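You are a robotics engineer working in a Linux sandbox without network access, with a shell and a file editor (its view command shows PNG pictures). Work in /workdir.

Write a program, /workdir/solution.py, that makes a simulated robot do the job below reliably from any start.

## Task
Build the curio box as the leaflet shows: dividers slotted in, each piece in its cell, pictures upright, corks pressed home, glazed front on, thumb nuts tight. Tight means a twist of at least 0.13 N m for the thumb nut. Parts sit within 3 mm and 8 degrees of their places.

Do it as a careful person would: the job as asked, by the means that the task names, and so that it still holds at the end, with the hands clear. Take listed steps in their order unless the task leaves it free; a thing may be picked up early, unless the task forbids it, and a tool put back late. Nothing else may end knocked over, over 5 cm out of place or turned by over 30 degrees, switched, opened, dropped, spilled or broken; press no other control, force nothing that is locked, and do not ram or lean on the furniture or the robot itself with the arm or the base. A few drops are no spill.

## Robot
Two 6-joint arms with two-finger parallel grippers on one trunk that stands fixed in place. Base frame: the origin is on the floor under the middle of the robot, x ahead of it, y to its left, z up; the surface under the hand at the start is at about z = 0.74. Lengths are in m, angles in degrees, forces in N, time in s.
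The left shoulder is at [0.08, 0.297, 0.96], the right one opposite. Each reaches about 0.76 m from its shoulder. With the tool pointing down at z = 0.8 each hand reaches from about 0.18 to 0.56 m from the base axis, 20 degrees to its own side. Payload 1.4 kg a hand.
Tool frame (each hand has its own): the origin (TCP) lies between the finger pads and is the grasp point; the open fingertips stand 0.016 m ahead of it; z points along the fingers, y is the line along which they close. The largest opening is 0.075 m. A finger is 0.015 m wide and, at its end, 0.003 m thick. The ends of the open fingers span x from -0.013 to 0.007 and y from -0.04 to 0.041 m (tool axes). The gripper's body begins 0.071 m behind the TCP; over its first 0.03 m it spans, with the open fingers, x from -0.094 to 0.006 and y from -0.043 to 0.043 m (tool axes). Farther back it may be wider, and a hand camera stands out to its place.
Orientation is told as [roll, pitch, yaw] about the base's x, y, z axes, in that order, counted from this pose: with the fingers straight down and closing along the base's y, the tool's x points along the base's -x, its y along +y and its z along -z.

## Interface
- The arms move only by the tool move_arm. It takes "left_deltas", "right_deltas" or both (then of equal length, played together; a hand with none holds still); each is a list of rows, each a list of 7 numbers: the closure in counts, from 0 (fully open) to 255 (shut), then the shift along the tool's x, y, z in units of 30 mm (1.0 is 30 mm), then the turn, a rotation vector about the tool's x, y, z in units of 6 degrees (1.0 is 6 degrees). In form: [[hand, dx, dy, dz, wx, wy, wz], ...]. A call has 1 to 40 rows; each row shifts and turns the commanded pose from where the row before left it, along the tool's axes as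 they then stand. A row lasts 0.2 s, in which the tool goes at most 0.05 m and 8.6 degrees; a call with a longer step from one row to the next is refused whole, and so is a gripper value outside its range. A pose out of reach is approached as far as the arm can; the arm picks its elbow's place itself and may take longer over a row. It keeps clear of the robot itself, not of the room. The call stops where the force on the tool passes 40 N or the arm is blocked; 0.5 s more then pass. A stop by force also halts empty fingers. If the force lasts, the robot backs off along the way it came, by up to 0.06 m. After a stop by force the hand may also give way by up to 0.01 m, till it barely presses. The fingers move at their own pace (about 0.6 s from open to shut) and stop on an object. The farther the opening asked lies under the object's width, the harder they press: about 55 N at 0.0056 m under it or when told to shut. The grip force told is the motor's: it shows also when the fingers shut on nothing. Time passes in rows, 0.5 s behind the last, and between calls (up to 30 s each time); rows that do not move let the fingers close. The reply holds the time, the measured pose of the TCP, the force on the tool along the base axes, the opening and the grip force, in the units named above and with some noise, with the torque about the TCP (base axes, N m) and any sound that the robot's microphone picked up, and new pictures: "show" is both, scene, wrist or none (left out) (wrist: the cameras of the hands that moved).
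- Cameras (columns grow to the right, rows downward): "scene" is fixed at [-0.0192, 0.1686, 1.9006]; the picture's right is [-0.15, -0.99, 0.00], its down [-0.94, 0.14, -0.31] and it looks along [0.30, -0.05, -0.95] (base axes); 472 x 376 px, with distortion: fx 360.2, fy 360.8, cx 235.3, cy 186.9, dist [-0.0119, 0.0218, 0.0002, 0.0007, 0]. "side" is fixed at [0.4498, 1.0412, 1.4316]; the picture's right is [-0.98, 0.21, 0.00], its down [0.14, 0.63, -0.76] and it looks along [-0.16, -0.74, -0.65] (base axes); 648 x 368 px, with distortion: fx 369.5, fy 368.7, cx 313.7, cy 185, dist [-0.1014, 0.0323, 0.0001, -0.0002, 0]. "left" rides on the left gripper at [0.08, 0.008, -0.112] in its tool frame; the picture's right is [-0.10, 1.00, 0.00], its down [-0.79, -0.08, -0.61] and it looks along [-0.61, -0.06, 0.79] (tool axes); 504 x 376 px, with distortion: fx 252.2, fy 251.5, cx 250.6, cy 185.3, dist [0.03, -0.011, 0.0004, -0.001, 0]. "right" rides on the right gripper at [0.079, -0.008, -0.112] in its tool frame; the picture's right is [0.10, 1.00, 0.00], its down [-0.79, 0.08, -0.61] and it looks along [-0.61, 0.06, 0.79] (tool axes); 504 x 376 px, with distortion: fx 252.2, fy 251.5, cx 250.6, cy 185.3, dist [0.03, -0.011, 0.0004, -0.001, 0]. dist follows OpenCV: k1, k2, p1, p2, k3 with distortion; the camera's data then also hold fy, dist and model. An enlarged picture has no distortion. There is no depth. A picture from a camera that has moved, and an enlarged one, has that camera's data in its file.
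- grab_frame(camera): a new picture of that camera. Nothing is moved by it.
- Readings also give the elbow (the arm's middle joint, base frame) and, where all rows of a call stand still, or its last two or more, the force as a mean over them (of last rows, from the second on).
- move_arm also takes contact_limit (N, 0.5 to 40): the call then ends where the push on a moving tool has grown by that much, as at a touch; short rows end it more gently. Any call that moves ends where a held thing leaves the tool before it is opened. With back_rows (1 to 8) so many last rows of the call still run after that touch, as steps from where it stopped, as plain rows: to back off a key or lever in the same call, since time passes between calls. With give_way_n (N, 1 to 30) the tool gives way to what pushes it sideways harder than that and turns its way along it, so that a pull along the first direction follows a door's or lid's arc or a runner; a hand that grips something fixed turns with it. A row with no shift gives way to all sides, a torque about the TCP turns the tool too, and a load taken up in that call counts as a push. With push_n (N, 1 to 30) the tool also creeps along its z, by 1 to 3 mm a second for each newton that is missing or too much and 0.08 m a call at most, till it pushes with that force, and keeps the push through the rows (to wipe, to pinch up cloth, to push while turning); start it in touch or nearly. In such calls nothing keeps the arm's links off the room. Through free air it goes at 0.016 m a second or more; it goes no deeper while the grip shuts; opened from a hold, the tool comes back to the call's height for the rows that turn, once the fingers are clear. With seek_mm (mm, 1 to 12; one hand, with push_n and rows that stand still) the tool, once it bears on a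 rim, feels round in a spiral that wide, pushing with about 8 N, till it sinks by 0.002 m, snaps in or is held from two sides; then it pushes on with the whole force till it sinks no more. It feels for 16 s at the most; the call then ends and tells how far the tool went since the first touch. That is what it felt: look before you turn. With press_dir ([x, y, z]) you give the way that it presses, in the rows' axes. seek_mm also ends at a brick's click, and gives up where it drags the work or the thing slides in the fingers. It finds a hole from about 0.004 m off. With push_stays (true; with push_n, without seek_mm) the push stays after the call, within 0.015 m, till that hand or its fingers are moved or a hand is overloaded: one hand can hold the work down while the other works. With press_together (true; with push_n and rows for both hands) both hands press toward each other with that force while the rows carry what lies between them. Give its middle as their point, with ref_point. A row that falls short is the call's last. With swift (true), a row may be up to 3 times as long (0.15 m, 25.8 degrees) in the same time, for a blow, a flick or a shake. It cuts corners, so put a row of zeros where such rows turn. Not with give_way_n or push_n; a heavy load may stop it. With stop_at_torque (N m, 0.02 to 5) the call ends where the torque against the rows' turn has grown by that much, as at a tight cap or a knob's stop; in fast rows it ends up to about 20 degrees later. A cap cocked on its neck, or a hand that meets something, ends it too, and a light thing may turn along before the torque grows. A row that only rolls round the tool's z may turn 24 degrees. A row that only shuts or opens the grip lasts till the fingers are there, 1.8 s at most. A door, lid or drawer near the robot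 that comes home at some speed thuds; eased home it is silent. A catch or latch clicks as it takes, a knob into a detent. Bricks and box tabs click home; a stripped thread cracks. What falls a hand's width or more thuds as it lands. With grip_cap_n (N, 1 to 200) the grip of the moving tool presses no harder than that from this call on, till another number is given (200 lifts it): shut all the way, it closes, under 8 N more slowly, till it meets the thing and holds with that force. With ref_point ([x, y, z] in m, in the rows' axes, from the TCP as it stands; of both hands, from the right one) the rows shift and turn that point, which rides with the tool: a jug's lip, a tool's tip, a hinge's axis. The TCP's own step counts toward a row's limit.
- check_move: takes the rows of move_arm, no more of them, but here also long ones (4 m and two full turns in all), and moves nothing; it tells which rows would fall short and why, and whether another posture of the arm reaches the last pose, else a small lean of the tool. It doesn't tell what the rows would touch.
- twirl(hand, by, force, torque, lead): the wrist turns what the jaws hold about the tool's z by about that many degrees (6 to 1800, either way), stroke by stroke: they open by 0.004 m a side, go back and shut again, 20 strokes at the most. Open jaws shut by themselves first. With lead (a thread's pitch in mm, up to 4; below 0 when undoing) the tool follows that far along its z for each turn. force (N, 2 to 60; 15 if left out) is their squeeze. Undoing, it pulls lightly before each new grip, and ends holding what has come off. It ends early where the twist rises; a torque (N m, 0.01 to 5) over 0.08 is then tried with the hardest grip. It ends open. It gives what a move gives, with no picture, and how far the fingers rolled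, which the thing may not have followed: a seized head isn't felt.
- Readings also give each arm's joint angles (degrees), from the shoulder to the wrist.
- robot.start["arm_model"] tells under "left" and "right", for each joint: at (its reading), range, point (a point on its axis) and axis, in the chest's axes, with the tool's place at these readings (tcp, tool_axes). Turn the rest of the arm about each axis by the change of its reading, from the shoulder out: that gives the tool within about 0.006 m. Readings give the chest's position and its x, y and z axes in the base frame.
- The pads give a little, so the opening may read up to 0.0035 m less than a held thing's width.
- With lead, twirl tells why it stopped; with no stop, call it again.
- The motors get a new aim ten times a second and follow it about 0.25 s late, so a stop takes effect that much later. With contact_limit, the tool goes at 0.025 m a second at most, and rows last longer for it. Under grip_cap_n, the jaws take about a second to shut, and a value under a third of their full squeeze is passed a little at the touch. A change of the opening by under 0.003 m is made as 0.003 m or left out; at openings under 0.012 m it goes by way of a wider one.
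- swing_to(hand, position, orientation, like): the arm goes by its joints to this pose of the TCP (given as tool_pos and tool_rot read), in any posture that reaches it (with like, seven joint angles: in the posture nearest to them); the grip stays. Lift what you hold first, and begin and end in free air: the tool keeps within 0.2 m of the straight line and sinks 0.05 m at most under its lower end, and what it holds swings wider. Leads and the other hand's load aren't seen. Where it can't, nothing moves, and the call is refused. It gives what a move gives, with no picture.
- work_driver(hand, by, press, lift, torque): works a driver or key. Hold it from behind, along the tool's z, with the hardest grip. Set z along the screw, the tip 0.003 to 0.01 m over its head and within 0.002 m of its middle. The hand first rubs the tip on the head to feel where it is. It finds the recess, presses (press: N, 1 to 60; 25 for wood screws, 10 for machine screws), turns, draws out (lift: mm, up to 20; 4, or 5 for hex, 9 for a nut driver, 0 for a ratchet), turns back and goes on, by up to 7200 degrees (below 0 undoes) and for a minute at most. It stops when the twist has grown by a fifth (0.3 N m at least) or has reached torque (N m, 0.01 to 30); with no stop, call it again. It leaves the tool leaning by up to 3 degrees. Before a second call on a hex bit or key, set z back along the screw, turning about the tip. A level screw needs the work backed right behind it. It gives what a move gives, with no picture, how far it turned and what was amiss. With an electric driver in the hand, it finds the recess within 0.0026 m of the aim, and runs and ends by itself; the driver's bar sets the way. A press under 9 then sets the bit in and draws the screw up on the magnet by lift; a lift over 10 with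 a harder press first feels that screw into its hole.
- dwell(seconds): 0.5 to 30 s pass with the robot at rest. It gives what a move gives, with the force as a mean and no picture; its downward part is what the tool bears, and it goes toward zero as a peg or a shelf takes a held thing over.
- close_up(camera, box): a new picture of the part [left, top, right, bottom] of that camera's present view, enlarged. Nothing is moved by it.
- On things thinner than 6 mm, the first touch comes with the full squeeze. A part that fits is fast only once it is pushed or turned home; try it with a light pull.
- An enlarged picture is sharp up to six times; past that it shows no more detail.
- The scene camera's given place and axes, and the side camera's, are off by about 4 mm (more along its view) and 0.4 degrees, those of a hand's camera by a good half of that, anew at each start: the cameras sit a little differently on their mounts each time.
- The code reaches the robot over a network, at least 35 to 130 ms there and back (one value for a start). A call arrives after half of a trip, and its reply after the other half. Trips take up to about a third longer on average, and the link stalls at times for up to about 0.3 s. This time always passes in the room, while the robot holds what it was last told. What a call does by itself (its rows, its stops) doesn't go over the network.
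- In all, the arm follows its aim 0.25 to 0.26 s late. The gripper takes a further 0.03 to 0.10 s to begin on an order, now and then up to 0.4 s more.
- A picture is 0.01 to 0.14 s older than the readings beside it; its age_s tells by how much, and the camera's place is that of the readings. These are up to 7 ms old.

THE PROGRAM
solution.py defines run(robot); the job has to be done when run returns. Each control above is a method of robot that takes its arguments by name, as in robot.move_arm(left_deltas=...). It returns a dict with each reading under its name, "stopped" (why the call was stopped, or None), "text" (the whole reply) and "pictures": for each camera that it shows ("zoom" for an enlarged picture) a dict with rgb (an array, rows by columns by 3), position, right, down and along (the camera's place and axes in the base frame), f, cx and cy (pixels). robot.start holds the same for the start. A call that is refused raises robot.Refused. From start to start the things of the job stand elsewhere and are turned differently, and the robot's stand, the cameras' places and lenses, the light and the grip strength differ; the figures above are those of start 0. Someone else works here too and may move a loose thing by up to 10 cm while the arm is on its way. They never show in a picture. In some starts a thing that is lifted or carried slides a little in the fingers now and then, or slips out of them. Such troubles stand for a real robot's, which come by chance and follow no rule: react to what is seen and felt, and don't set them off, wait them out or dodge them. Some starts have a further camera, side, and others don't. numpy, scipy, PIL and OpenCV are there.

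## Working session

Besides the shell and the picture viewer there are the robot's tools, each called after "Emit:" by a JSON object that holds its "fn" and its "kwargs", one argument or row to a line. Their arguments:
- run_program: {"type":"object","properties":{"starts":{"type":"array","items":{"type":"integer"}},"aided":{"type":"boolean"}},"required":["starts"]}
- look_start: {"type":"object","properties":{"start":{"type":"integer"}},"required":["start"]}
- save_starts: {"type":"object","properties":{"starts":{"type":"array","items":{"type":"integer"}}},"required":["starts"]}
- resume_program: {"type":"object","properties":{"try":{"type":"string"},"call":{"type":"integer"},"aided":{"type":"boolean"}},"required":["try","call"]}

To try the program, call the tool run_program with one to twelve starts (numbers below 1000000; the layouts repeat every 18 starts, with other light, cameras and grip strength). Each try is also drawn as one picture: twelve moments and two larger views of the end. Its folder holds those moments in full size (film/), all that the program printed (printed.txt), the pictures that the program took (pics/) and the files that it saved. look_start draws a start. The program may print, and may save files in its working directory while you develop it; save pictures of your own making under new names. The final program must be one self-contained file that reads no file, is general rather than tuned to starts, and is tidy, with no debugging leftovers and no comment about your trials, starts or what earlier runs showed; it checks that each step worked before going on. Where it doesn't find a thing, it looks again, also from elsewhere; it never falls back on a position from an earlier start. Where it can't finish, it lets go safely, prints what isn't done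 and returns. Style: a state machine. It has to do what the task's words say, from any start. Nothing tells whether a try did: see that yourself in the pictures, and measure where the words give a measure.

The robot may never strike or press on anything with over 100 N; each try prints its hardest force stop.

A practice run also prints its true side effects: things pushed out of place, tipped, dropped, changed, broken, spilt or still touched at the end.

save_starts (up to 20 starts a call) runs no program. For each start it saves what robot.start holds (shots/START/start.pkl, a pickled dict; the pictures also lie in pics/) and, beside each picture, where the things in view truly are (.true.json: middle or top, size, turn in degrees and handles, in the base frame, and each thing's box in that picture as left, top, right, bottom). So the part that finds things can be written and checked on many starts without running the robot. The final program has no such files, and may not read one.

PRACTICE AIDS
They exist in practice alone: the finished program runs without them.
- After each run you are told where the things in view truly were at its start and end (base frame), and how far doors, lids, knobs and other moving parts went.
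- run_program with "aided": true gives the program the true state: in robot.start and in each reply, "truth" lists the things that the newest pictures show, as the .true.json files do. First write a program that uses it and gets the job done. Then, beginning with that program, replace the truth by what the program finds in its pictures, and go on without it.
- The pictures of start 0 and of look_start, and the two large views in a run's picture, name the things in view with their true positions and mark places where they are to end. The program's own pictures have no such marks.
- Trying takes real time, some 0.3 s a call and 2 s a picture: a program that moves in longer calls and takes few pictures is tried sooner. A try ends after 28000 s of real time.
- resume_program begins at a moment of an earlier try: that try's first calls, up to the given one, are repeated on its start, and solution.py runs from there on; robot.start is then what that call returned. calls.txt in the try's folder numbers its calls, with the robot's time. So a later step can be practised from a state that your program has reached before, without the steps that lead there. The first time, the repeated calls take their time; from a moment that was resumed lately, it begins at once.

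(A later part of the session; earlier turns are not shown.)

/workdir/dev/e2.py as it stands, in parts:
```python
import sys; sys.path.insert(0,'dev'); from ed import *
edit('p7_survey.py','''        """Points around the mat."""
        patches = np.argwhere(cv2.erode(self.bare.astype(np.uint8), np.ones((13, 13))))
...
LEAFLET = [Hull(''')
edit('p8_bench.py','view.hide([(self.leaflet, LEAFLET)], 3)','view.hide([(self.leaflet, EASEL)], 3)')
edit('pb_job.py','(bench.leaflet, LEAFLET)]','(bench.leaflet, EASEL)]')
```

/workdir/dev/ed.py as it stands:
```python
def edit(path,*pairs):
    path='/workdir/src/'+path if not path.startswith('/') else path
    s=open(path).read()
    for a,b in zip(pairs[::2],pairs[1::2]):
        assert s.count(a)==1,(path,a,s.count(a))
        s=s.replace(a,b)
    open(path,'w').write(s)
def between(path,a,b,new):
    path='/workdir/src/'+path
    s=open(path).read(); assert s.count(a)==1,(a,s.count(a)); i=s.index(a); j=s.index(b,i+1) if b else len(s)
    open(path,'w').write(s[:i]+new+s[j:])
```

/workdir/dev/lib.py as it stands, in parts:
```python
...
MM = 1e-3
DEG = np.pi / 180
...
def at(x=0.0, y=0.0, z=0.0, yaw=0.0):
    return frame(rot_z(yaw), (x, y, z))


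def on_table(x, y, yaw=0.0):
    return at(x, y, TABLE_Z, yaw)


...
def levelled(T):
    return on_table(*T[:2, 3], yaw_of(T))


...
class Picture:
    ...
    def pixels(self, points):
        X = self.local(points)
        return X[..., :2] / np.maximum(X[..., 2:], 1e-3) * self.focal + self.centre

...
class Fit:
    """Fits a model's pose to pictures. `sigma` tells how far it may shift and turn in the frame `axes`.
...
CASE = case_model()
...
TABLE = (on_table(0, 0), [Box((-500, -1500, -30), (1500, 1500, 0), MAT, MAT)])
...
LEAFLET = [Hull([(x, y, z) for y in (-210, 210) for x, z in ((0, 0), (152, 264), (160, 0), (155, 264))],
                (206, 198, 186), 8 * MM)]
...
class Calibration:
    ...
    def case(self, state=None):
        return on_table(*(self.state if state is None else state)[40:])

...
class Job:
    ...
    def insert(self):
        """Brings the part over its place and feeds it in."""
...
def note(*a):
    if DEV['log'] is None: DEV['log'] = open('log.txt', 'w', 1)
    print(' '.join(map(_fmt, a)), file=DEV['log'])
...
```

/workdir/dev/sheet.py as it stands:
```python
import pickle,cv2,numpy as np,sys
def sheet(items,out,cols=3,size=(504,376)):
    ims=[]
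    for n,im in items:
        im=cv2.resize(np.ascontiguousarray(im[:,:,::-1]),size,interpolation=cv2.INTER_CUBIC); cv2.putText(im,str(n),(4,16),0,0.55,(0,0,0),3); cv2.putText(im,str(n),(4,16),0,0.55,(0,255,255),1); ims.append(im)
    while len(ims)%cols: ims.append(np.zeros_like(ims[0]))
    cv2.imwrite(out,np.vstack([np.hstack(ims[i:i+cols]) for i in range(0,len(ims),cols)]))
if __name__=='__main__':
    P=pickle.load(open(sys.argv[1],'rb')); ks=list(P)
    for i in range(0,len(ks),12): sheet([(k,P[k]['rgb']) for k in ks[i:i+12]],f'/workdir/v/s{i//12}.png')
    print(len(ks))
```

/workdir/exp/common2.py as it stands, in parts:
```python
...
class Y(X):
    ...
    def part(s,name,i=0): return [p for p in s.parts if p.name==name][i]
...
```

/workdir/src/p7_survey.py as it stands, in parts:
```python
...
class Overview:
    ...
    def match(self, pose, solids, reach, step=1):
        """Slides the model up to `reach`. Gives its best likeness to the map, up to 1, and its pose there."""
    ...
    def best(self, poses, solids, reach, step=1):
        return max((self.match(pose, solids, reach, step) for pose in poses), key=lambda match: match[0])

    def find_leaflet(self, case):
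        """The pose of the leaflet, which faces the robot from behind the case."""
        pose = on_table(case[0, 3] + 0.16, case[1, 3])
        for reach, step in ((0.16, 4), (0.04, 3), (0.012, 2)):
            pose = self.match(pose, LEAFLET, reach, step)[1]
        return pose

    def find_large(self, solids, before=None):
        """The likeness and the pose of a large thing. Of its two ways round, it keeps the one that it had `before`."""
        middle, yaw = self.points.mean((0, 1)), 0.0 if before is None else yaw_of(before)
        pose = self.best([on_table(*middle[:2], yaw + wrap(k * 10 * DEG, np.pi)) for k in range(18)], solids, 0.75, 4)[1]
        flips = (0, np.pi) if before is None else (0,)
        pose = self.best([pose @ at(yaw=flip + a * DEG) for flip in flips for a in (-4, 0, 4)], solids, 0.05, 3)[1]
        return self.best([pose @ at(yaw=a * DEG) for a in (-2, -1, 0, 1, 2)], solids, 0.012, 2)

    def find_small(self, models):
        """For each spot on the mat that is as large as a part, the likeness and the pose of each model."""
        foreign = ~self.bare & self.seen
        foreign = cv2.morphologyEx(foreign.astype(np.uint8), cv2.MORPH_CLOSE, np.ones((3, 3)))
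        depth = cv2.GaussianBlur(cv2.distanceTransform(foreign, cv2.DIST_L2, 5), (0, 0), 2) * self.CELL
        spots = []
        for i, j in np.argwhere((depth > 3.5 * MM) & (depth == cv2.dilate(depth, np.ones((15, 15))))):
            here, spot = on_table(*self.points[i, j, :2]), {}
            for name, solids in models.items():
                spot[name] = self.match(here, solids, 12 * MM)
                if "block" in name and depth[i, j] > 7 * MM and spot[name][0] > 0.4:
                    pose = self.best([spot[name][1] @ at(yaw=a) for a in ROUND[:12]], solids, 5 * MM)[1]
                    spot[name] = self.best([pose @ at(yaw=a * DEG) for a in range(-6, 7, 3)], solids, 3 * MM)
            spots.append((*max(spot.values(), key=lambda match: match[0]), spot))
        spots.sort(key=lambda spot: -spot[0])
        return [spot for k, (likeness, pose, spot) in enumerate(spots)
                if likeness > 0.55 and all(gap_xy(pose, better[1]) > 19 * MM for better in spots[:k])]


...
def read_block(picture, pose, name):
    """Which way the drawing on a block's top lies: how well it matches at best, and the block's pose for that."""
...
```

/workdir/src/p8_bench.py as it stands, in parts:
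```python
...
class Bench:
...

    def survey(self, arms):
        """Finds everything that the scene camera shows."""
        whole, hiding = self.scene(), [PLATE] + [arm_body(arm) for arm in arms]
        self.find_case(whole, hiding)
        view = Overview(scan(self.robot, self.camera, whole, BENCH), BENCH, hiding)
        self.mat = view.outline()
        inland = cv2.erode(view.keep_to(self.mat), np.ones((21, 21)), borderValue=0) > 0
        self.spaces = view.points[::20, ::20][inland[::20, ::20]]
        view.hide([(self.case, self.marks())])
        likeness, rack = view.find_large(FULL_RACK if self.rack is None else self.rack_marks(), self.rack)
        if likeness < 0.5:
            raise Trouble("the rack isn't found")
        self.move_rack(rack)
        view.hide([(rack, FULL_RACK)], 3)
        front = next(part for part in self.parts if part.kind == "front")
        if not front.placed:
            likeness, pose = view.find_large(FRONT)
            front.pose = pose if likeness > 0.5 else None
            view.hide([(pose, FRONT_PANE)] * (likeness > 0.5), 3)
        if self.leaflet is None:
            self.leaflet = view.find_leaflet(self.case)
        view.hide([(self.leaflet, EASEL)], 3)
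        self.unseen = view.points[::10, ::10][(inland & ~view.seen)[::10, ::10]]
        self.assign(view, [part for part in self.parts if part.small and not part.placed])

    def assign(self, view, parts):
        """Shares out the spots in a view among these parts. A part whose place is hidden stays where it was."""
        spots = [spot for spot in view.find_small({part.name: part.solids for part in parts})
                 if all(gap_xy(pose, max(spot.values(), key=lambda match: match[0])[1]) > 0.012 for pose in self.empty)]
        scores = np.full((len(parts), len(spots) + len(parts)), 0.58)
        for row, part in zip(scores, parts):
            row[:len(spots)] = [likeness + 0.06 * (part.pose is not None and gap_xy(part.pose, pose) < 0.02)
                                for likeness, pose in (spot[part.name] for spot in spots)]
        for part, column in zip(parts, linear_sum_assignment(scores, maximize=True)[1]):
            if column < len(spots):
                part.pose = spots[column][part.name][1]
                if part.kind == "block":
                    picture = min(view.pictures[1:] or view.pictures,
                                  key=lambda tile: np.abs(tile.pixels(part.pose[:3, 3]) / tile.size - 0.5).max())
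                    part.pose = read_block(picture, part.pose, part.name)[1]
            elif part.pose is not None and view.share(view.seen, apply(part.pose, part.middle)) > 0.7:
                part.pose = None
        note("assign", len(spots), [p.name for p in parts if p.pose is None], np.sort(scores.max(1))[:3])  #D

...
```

```bash
cd /workdir; python3 - <<'EOF'
import sys; sys.path.insert(0,'dev')
from ed import *
between('p7_survey.py','    def find_leaflet(self, case):','    def find_large(','')
edit('p7_survey.py',
'''                    spot[name] = self.best([pose @ at(yaw=a * DEG) for a in range(-6, 7, 3)], solids, 3 * MM)
''','''                    likeness, pose = self.best([pose @ at(yaw=a * DEG) for a in range(-6, 7, 3)], solids, 3 * MM)
                    tile = min(self.pictures[1:] or self.pictures, key=lambda tile: np.abs(tile.pixels(pose[:3, 3]) / tile.size - 0.5).max())
                    drawn, pose = read_block(tile, pose, name)
                    spot[name] = likeness - 0.17 * (drawn < 0.62), pose
                elif "block" in name:
                    spot[name] = 0.0, here
''')
edit('p8_bench.py',
'''                if part.kind == "block":
                    picture = min(view.pictures[1:] or view.pictures,
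                                  key=lambda tile: np.abs(tile.pixels(part.pose[:3, 3]) / tile.size - 0.5).max())
                    part.pose = read_block(picture, part.pose, part.name)[1]
''','',
'''            self.leaflet = view.find_leaflet(self.case)
''','''            self.find_leaflet(view, hiding)
''',
'''    def survey(self, arms):
''','''    def find_leaflet(self, view, hiding):
        """Finds the leaflet, which faces the robot from behind the case."""
        fits = []
        for y in (-0.15, 0, 0.15):
            pose = on_table(self.case[0, 3] + 0.15, self.case[1, 3] + y)
            for reach, step in ((0.08, 4), (0.02, 2)):
                pose = view.match(pose, LEAFLET, reach, step)[1]
            fits.append(Fit(view.pictures[:1], pose, LEAFLET, [TABLE, (self.case, CASE), *hiding],
                            [0.01, 0.01, 0.001, 0.001, 0.001, 0.05], reach=8, blind=True))
        note("leaflet", [(fit.score, fit.count, fit.pose[:2, 3] / MM) for fit in fits])  #D
        self.leaflet = levelled(max(fits, key=lambda fit: fit.score).pose)

    def survey(self, arms):
''')
EOF
bash dev/build.sh; cd dev; (python3 t81.py scene $(seq 1000 1035) 1046 1075 1037 1091 1082 1087 1054 1090 > /tmp/scene.txt 2>&1 &  python3 t81.py side $(seq 1000 1053) > /tmp/side.txt 2>&1; wait); cat /tmp/scene.txt /tmp/side.txt | grep leaf | sort -n -s -k1,1 | awk '{gsub(/[\[\]\.]/," ",$0); if ($1!=l) printf "\n%s:", $1; l=$1; printf " %s(%s,%s)", $5, $9, $10}'; echo; cat /tmp/scene.txt /tmp/side.txt | grep "bad \[(" | cut -c1-150; python3 t78.py 043 044 | cut -c1-150
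```

```text
 99(444,285) 99(445,285) 83(445,274) 56(445,285) 73(444,287)
1: 97(592,160) 98(594,161) 69(595,156) 94(593,159) 47(596,154)
2: 90(501,192) 91(501,192) 89(499,192) 97(502,194) 77(502,195) 64(504,194) 98(502,192)
3: 95(590,52) 94(589,53) 56(591,50) 83(590,54) 65(593,46)
4: 94(635,243) 81(637,247) 83(637,242) 64(636,241)
5: 99(600,136) 00(599,135) 37(600,137) 86(599,136) 36(613,54)
6: 98(446,285) 94(443,285) 63(447,153) 67(447,280)
7: 96(597,272) 96(596,273) 92(596,270) 67(598,268) 74(638,185)
8: 91(547,122) 90(547,122) 70(549,130) 71(549,131) 69(549,125)
9: 93(597,97) 90(598,98) 71(599,103) 88(598,99) 80(598,96)
10: 95(487,182) 00(485,182) 98(487,183) 98(486,182) 69(478,158) 26(461,232)
11: 63(491,210) 63(490,203) 49(498,199) 91(491,212) 73(492,204)
12: 98(580,212) 97(581,211) 64(582,209) 82(582,215) 78(581,215)
13: 90(446,135) 54(444,134) 36(444,147) 63(445,139)
14: 74(546,138) 91(545,135) 68(543,136) 69(546,146) 88(544,133)
15: 99(542,144) 96(541,142) 61(543,142) 80(546,149)
16: 96(590,186) 99(590,185) 78(589,185) 71(591,188)
17: 98(586,250) 00(586,250) 40(585,255) 39(589,252) 72(590,244)
 7 1087 scene -0.92 case 7 leaf [596. 270.] missing 6 bad [('glazed front', 89)]
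10 1054 scene -0.98 case 8 leaf [487. 183.] missing 3 bad [('watch block', 595)]
 1 1045 side -0.47 case 4 leaf [596. 154.] missing 1 bad [('long divider', 25), ('short divider', 29), ('red jar', 317), ('fish block', 185)]
 2 1046 side -0.98 case 6 leaf [502. 192.] missing 1 bad [('watch block', 1074)]
 3 1011 side -0.56 case 0 leaf [591.  50.] missing 3 bad [('red jar', 122)]
 4 1030 side -0.83 case 11 leaf [637. 242.] missing 1 bad [('red jar', 425)]
 5 1049 side -0.36 case 7 leaf [613.  54.] missing 5 bad [('red jar', 132)]
 6 1014 side -0.63 case 9 leaf [447. 153.] missing 7 bad [('short divider', 15)]
 8 1034 side -0.71 case 1 leaf [549. 131.] missing 2 bad [('glazed front', 87)]
 9 1017 side -0.71 case 4 leaf [599. 103.] missing 0 bad [('glazed front', 234)]
10 1018 side -0.26 case 6 leaf [461. 232.] missing 4 bad [('long divider', 22), ('short divider', 23), ('watch block', 751), ('fish block', 17)]
13 1003 side -0.54 case 5 leaf [444. 134.] missing 4 bad [('red jar', 78)]
13 1021 side -0.36 case 10 leaf [444. 147.] missing 5 bad [('long divider', 15), ('short divider', 16), ('red jar', 83)]
13 1039 side -0.63 case 6 leaf [445. 139.] missing 1 bad [('glazed front', 457)]
17 1025 side -0.39 case 4 leaf [589. 252.] missing 3 bad [('bee block', 275), ('fish block', 266)]
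043_start18 0 missing ['red jar', 'red reel'] bad [] ['be 0.72', 'fi 0.59', 'be 0.55', 'fi 0.44', 'be 0.44', 'fi 0.95', 'fi 0.31', 'wa 0.94', 'be 0.25
043_start19 1 missing [] bad [] ['fi 0.40', 'fi 0.44', 'be 0.57', 'fi 0.43', 'wa 0.95', 'be 0.40', 'fi 0.95', 'be 0.97', 'fi 0.40', 'be 0.61', 'fi 0.4
043_start20 2 missing [] bad [] ['fi 0.29', 'fi 0.44', 'be 0.53', 'fi 0.42', 'be 0.57', 'fi 0.33', 'fi 0.39', 'be 0.59', 'fi 0.96', 'wa 0.95', 'be 0.3
043_start21 3 missing [] bad [] ['be 0.53', 'fi 0.42', 'fi 0.41', 'be 0.53', 'fi 0.40', 'be 0.97', 'fi 0.43', 'wa 0.95', 'fi 0.34', 'fi 0.32', 'be 0.5
043_start22 4 missing [] bad [] ['be 0.57', 'fi 0.41', 'be 0.49', 'fi 0.35', 'be 0.54', 'fi 0.42', 'fi 0.39', 'wa 0.95', 'be 0.58', 'fi 0.96', 'fi 0.3
043_start23 5 missing ['thumb nut'] bad [] ['be 0.54', 'fi 0.95', 'fi 0.36', 'be 0.51', 'fi 0.37', 'fi 0.30', 'be 0.58', 'fi 0.49', 'fi 0.39', 'wa 0.9
043_start25 7 missing [] bad [] ['fi 0.26', 'be 0.56', 'fi 0.47', 'be 0.55', 'fi 0.45', 'be 0.57', 'fi 0.33', 'fi 0.44', 'wa 0.98', 'be 0.97', 'fi 0.4
043_start26 8 missing [] bad [] ['fi 0.46', 'be 0.50', 'fi 0.41', 'wa 0.95', 'be 0.97', 'fi 0.40', 'be 0.54', 'fi 0.42', 'fi 0.40', 'fi 0.32', 'be 0.5
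043_start27 9 missing [] bad [] ['be 0.54', 'fi 0.48', 'wa 0.96', 'be 0.51', 'fi 0.42', 'be 0.60', 'fi 0.97', 'be 0.97', 'fi 0.42', 'fi 0.43', 'be 0.5
043_start30 12 missing [] bad ['red reel', 'black reel'] ['be 0.54', 'fi 0.41', 'be 0.53', 'fi 0.97', 'be 0.53', 'fi 0.41', 'wa 0.95', 'fi 0.41', 'fi 
043_start34 16 missing [] bad [] ['be 0.56', 'fi 0.41', 'be 0.57', 'fi 0.37', 'be 0.50', 'fi 0.95', 'be 0.50', 'fi 0.35', 'fi 0.30', 'wa 0.94', 'be 0.
043_start35 17 missing [] bad [] ['be 0.57', 'fi 0.41', 'be 0.56', 'fi 0.37', 'fi 0.44', 'be 0.50', 'fi 0.30', 'be 0.98', 'fi 0.47', 'fi 0.35', 'be 0.
044_start36 0 missing ['red reel'] bad [] ['fi 0.71', 'be 0.48', 'fi 0.50', 'be 0.51', 'fi 0.51', 'be 0.55', 'fi 0.37', 'be 0.53', 'fi 0.95', 'fi 0.27
044_start37 1 missing ['thumb nut'] bad [] ['fi 0.43', 'be 0.52', 'fi 0.38', 'wa 0.96', 'be 0.48', 'fi 0.96', 'be 0.97', 'fi 0.48', 'fi 0.31', 'be 0.5
044_start38 2 missing [] bad [] ['wa 0.33', 'wa 0.32', 'wa 0.32', 'wa 0.32', 'wa 0.32', 'wa 0.31', 'wa 0.31', 'wa 0.31', 'wa 0.31', 'wa 0.29', 'wa 0.2
044_start39 3 missing [] bad [] ['be 0.35', 'fi 0.38', 'fi 0.46', 'be 0.56', 'fi 0.42', 'be 0.97', 'fi 0.44', 'wa 0.96', 'fi 0.30', 'fi 0.28', 'be 0.4
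044_start41 5 missing [] bad [] ['be 0.58', 'fi 0.96', 'fi 0.32', 'be 0.61', 'fi 0.47', 'be 0.59', 'fi 0.30', 'be 0.55', 'fi 0.43', 'fi 0.47', 'wa 0.9
044_start42 6 missing [] bad [] ['fi 0.47', 'be 0.96', 'fi 0.44', 'be 0.58', 'fi 0.32', 'be 0.52', 'fi 0.42', 'wa 0.94', 'fi 0.32', 'fi 0.57', 'fi 0.4
044_start44 8 missing [] bad [] ['fi 0.47', 'be 0.54', 'fi 0.44', 'wa 0.97', 'be 0.97', 'fi 0.42', 'be 0.55', 'fi 0.41', 'be 0.56', 'fi 0.42', 'fi 0.3
044_start46 10 missing [] bad [] ['wa 0.38', 'wa 0.38', 'wa 0.38', 'wa 0.38', 'wa 0.36', 'wa 0.38', 'wa 0.41', 'wa 0.45', 'wa 0.45', 'wa 0.45', 'wa 0.
044_start47 11 missing ['green jar', 'fish block'] bad ['black reel'] ['fi 0.41', 'fi 0.40', 'fi 0.41', 'fi 0.41', 'fi 0.42', 'fi 0.45', 'fi 0.46', 'f
044_start49 13 missing [] bad [] ['be 0.58', 'fi 0.45', 'fi 0.46', 'be 0.50', 'fi 0.51', 'be 0.42', 'fi 0.43', 'be 0.97', 'fi 0.47', 'be 0.60', 'fi 0.
044_start50 14 missing [] bad [] ['be 0.60', 'fi 0.43', 'be 0.96', 'fi 0.41', 'fi 0.35', 'be 0.56', 'fi 0.40', 'fi 0.46', 'be 0.54', 'fi 0.96', 'fi 0.
044_start51 15 missing [] bad [] ['be 0.49', 'fi 0.46', 'be 0.60', 'fi 0.43', 'be 0.60', 'fi 0.33', 'be 0.58', 'fi 0.42', 'fi 0.46', 'wa 0.96', 'be 0.
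```

```bash
cd /workdir/dev; cat show.py; ls ../runs/044_start39/k | grep jpg | head -30 | tr '\n' ' '; python3 show.py 044_start39 0092 0128 0160 'pics/*12[4-6]_zoom.png' 'pics/*15[6-9]_right.png' 'pics/*15[6-9]_left.png'
```

```text
import sys,glob,cv2,os; sys.path.insert(0,'/workdir/dev')
from sheet import sheet
run=sys.argv[1]; items=[]
for pat in sys.argv[2:]:
    fs=sorted(glob.glob(f'/workdir/runs/{run}/k/{pat}*.jpg')) or sorted(glob.glob(f'/workdir/runs/{run}/{pat}'))
    items+=[(os.path.basename(f)[:-4],cv2.imread(f)[...,::-1]) for f in fs]
print(len(items)); sheet(items[:12],'/workdir/v/a.png',cols=min(3,len(items)) if len(items)!=4 else 2)
0092_large.jpg 0128_large.jpg 0132_large.jpg 0136_large.jpg 0140_large.jpg 0145_large.jpg 0150_large.jpg 0155_large.jpg 0160_large.jpg 0173_large.jpg 0265_large.jpg 0368_large.jpg 0480_large.jpg 0485_large.jpg 0490_large.jpg 0494_large.jpg 0507_large.jpg 0638_large.jpg 0642_large.jpg 0647_large.jpg 0651_large.jpg 0656_large.jpg 0661_large.jpg 0674_large.jpg 0754_large.jpg 0837_large.jpg 0841_large.jpg 0845_large.jpg 0849_large.jpg 0853_large.jpg 9
```

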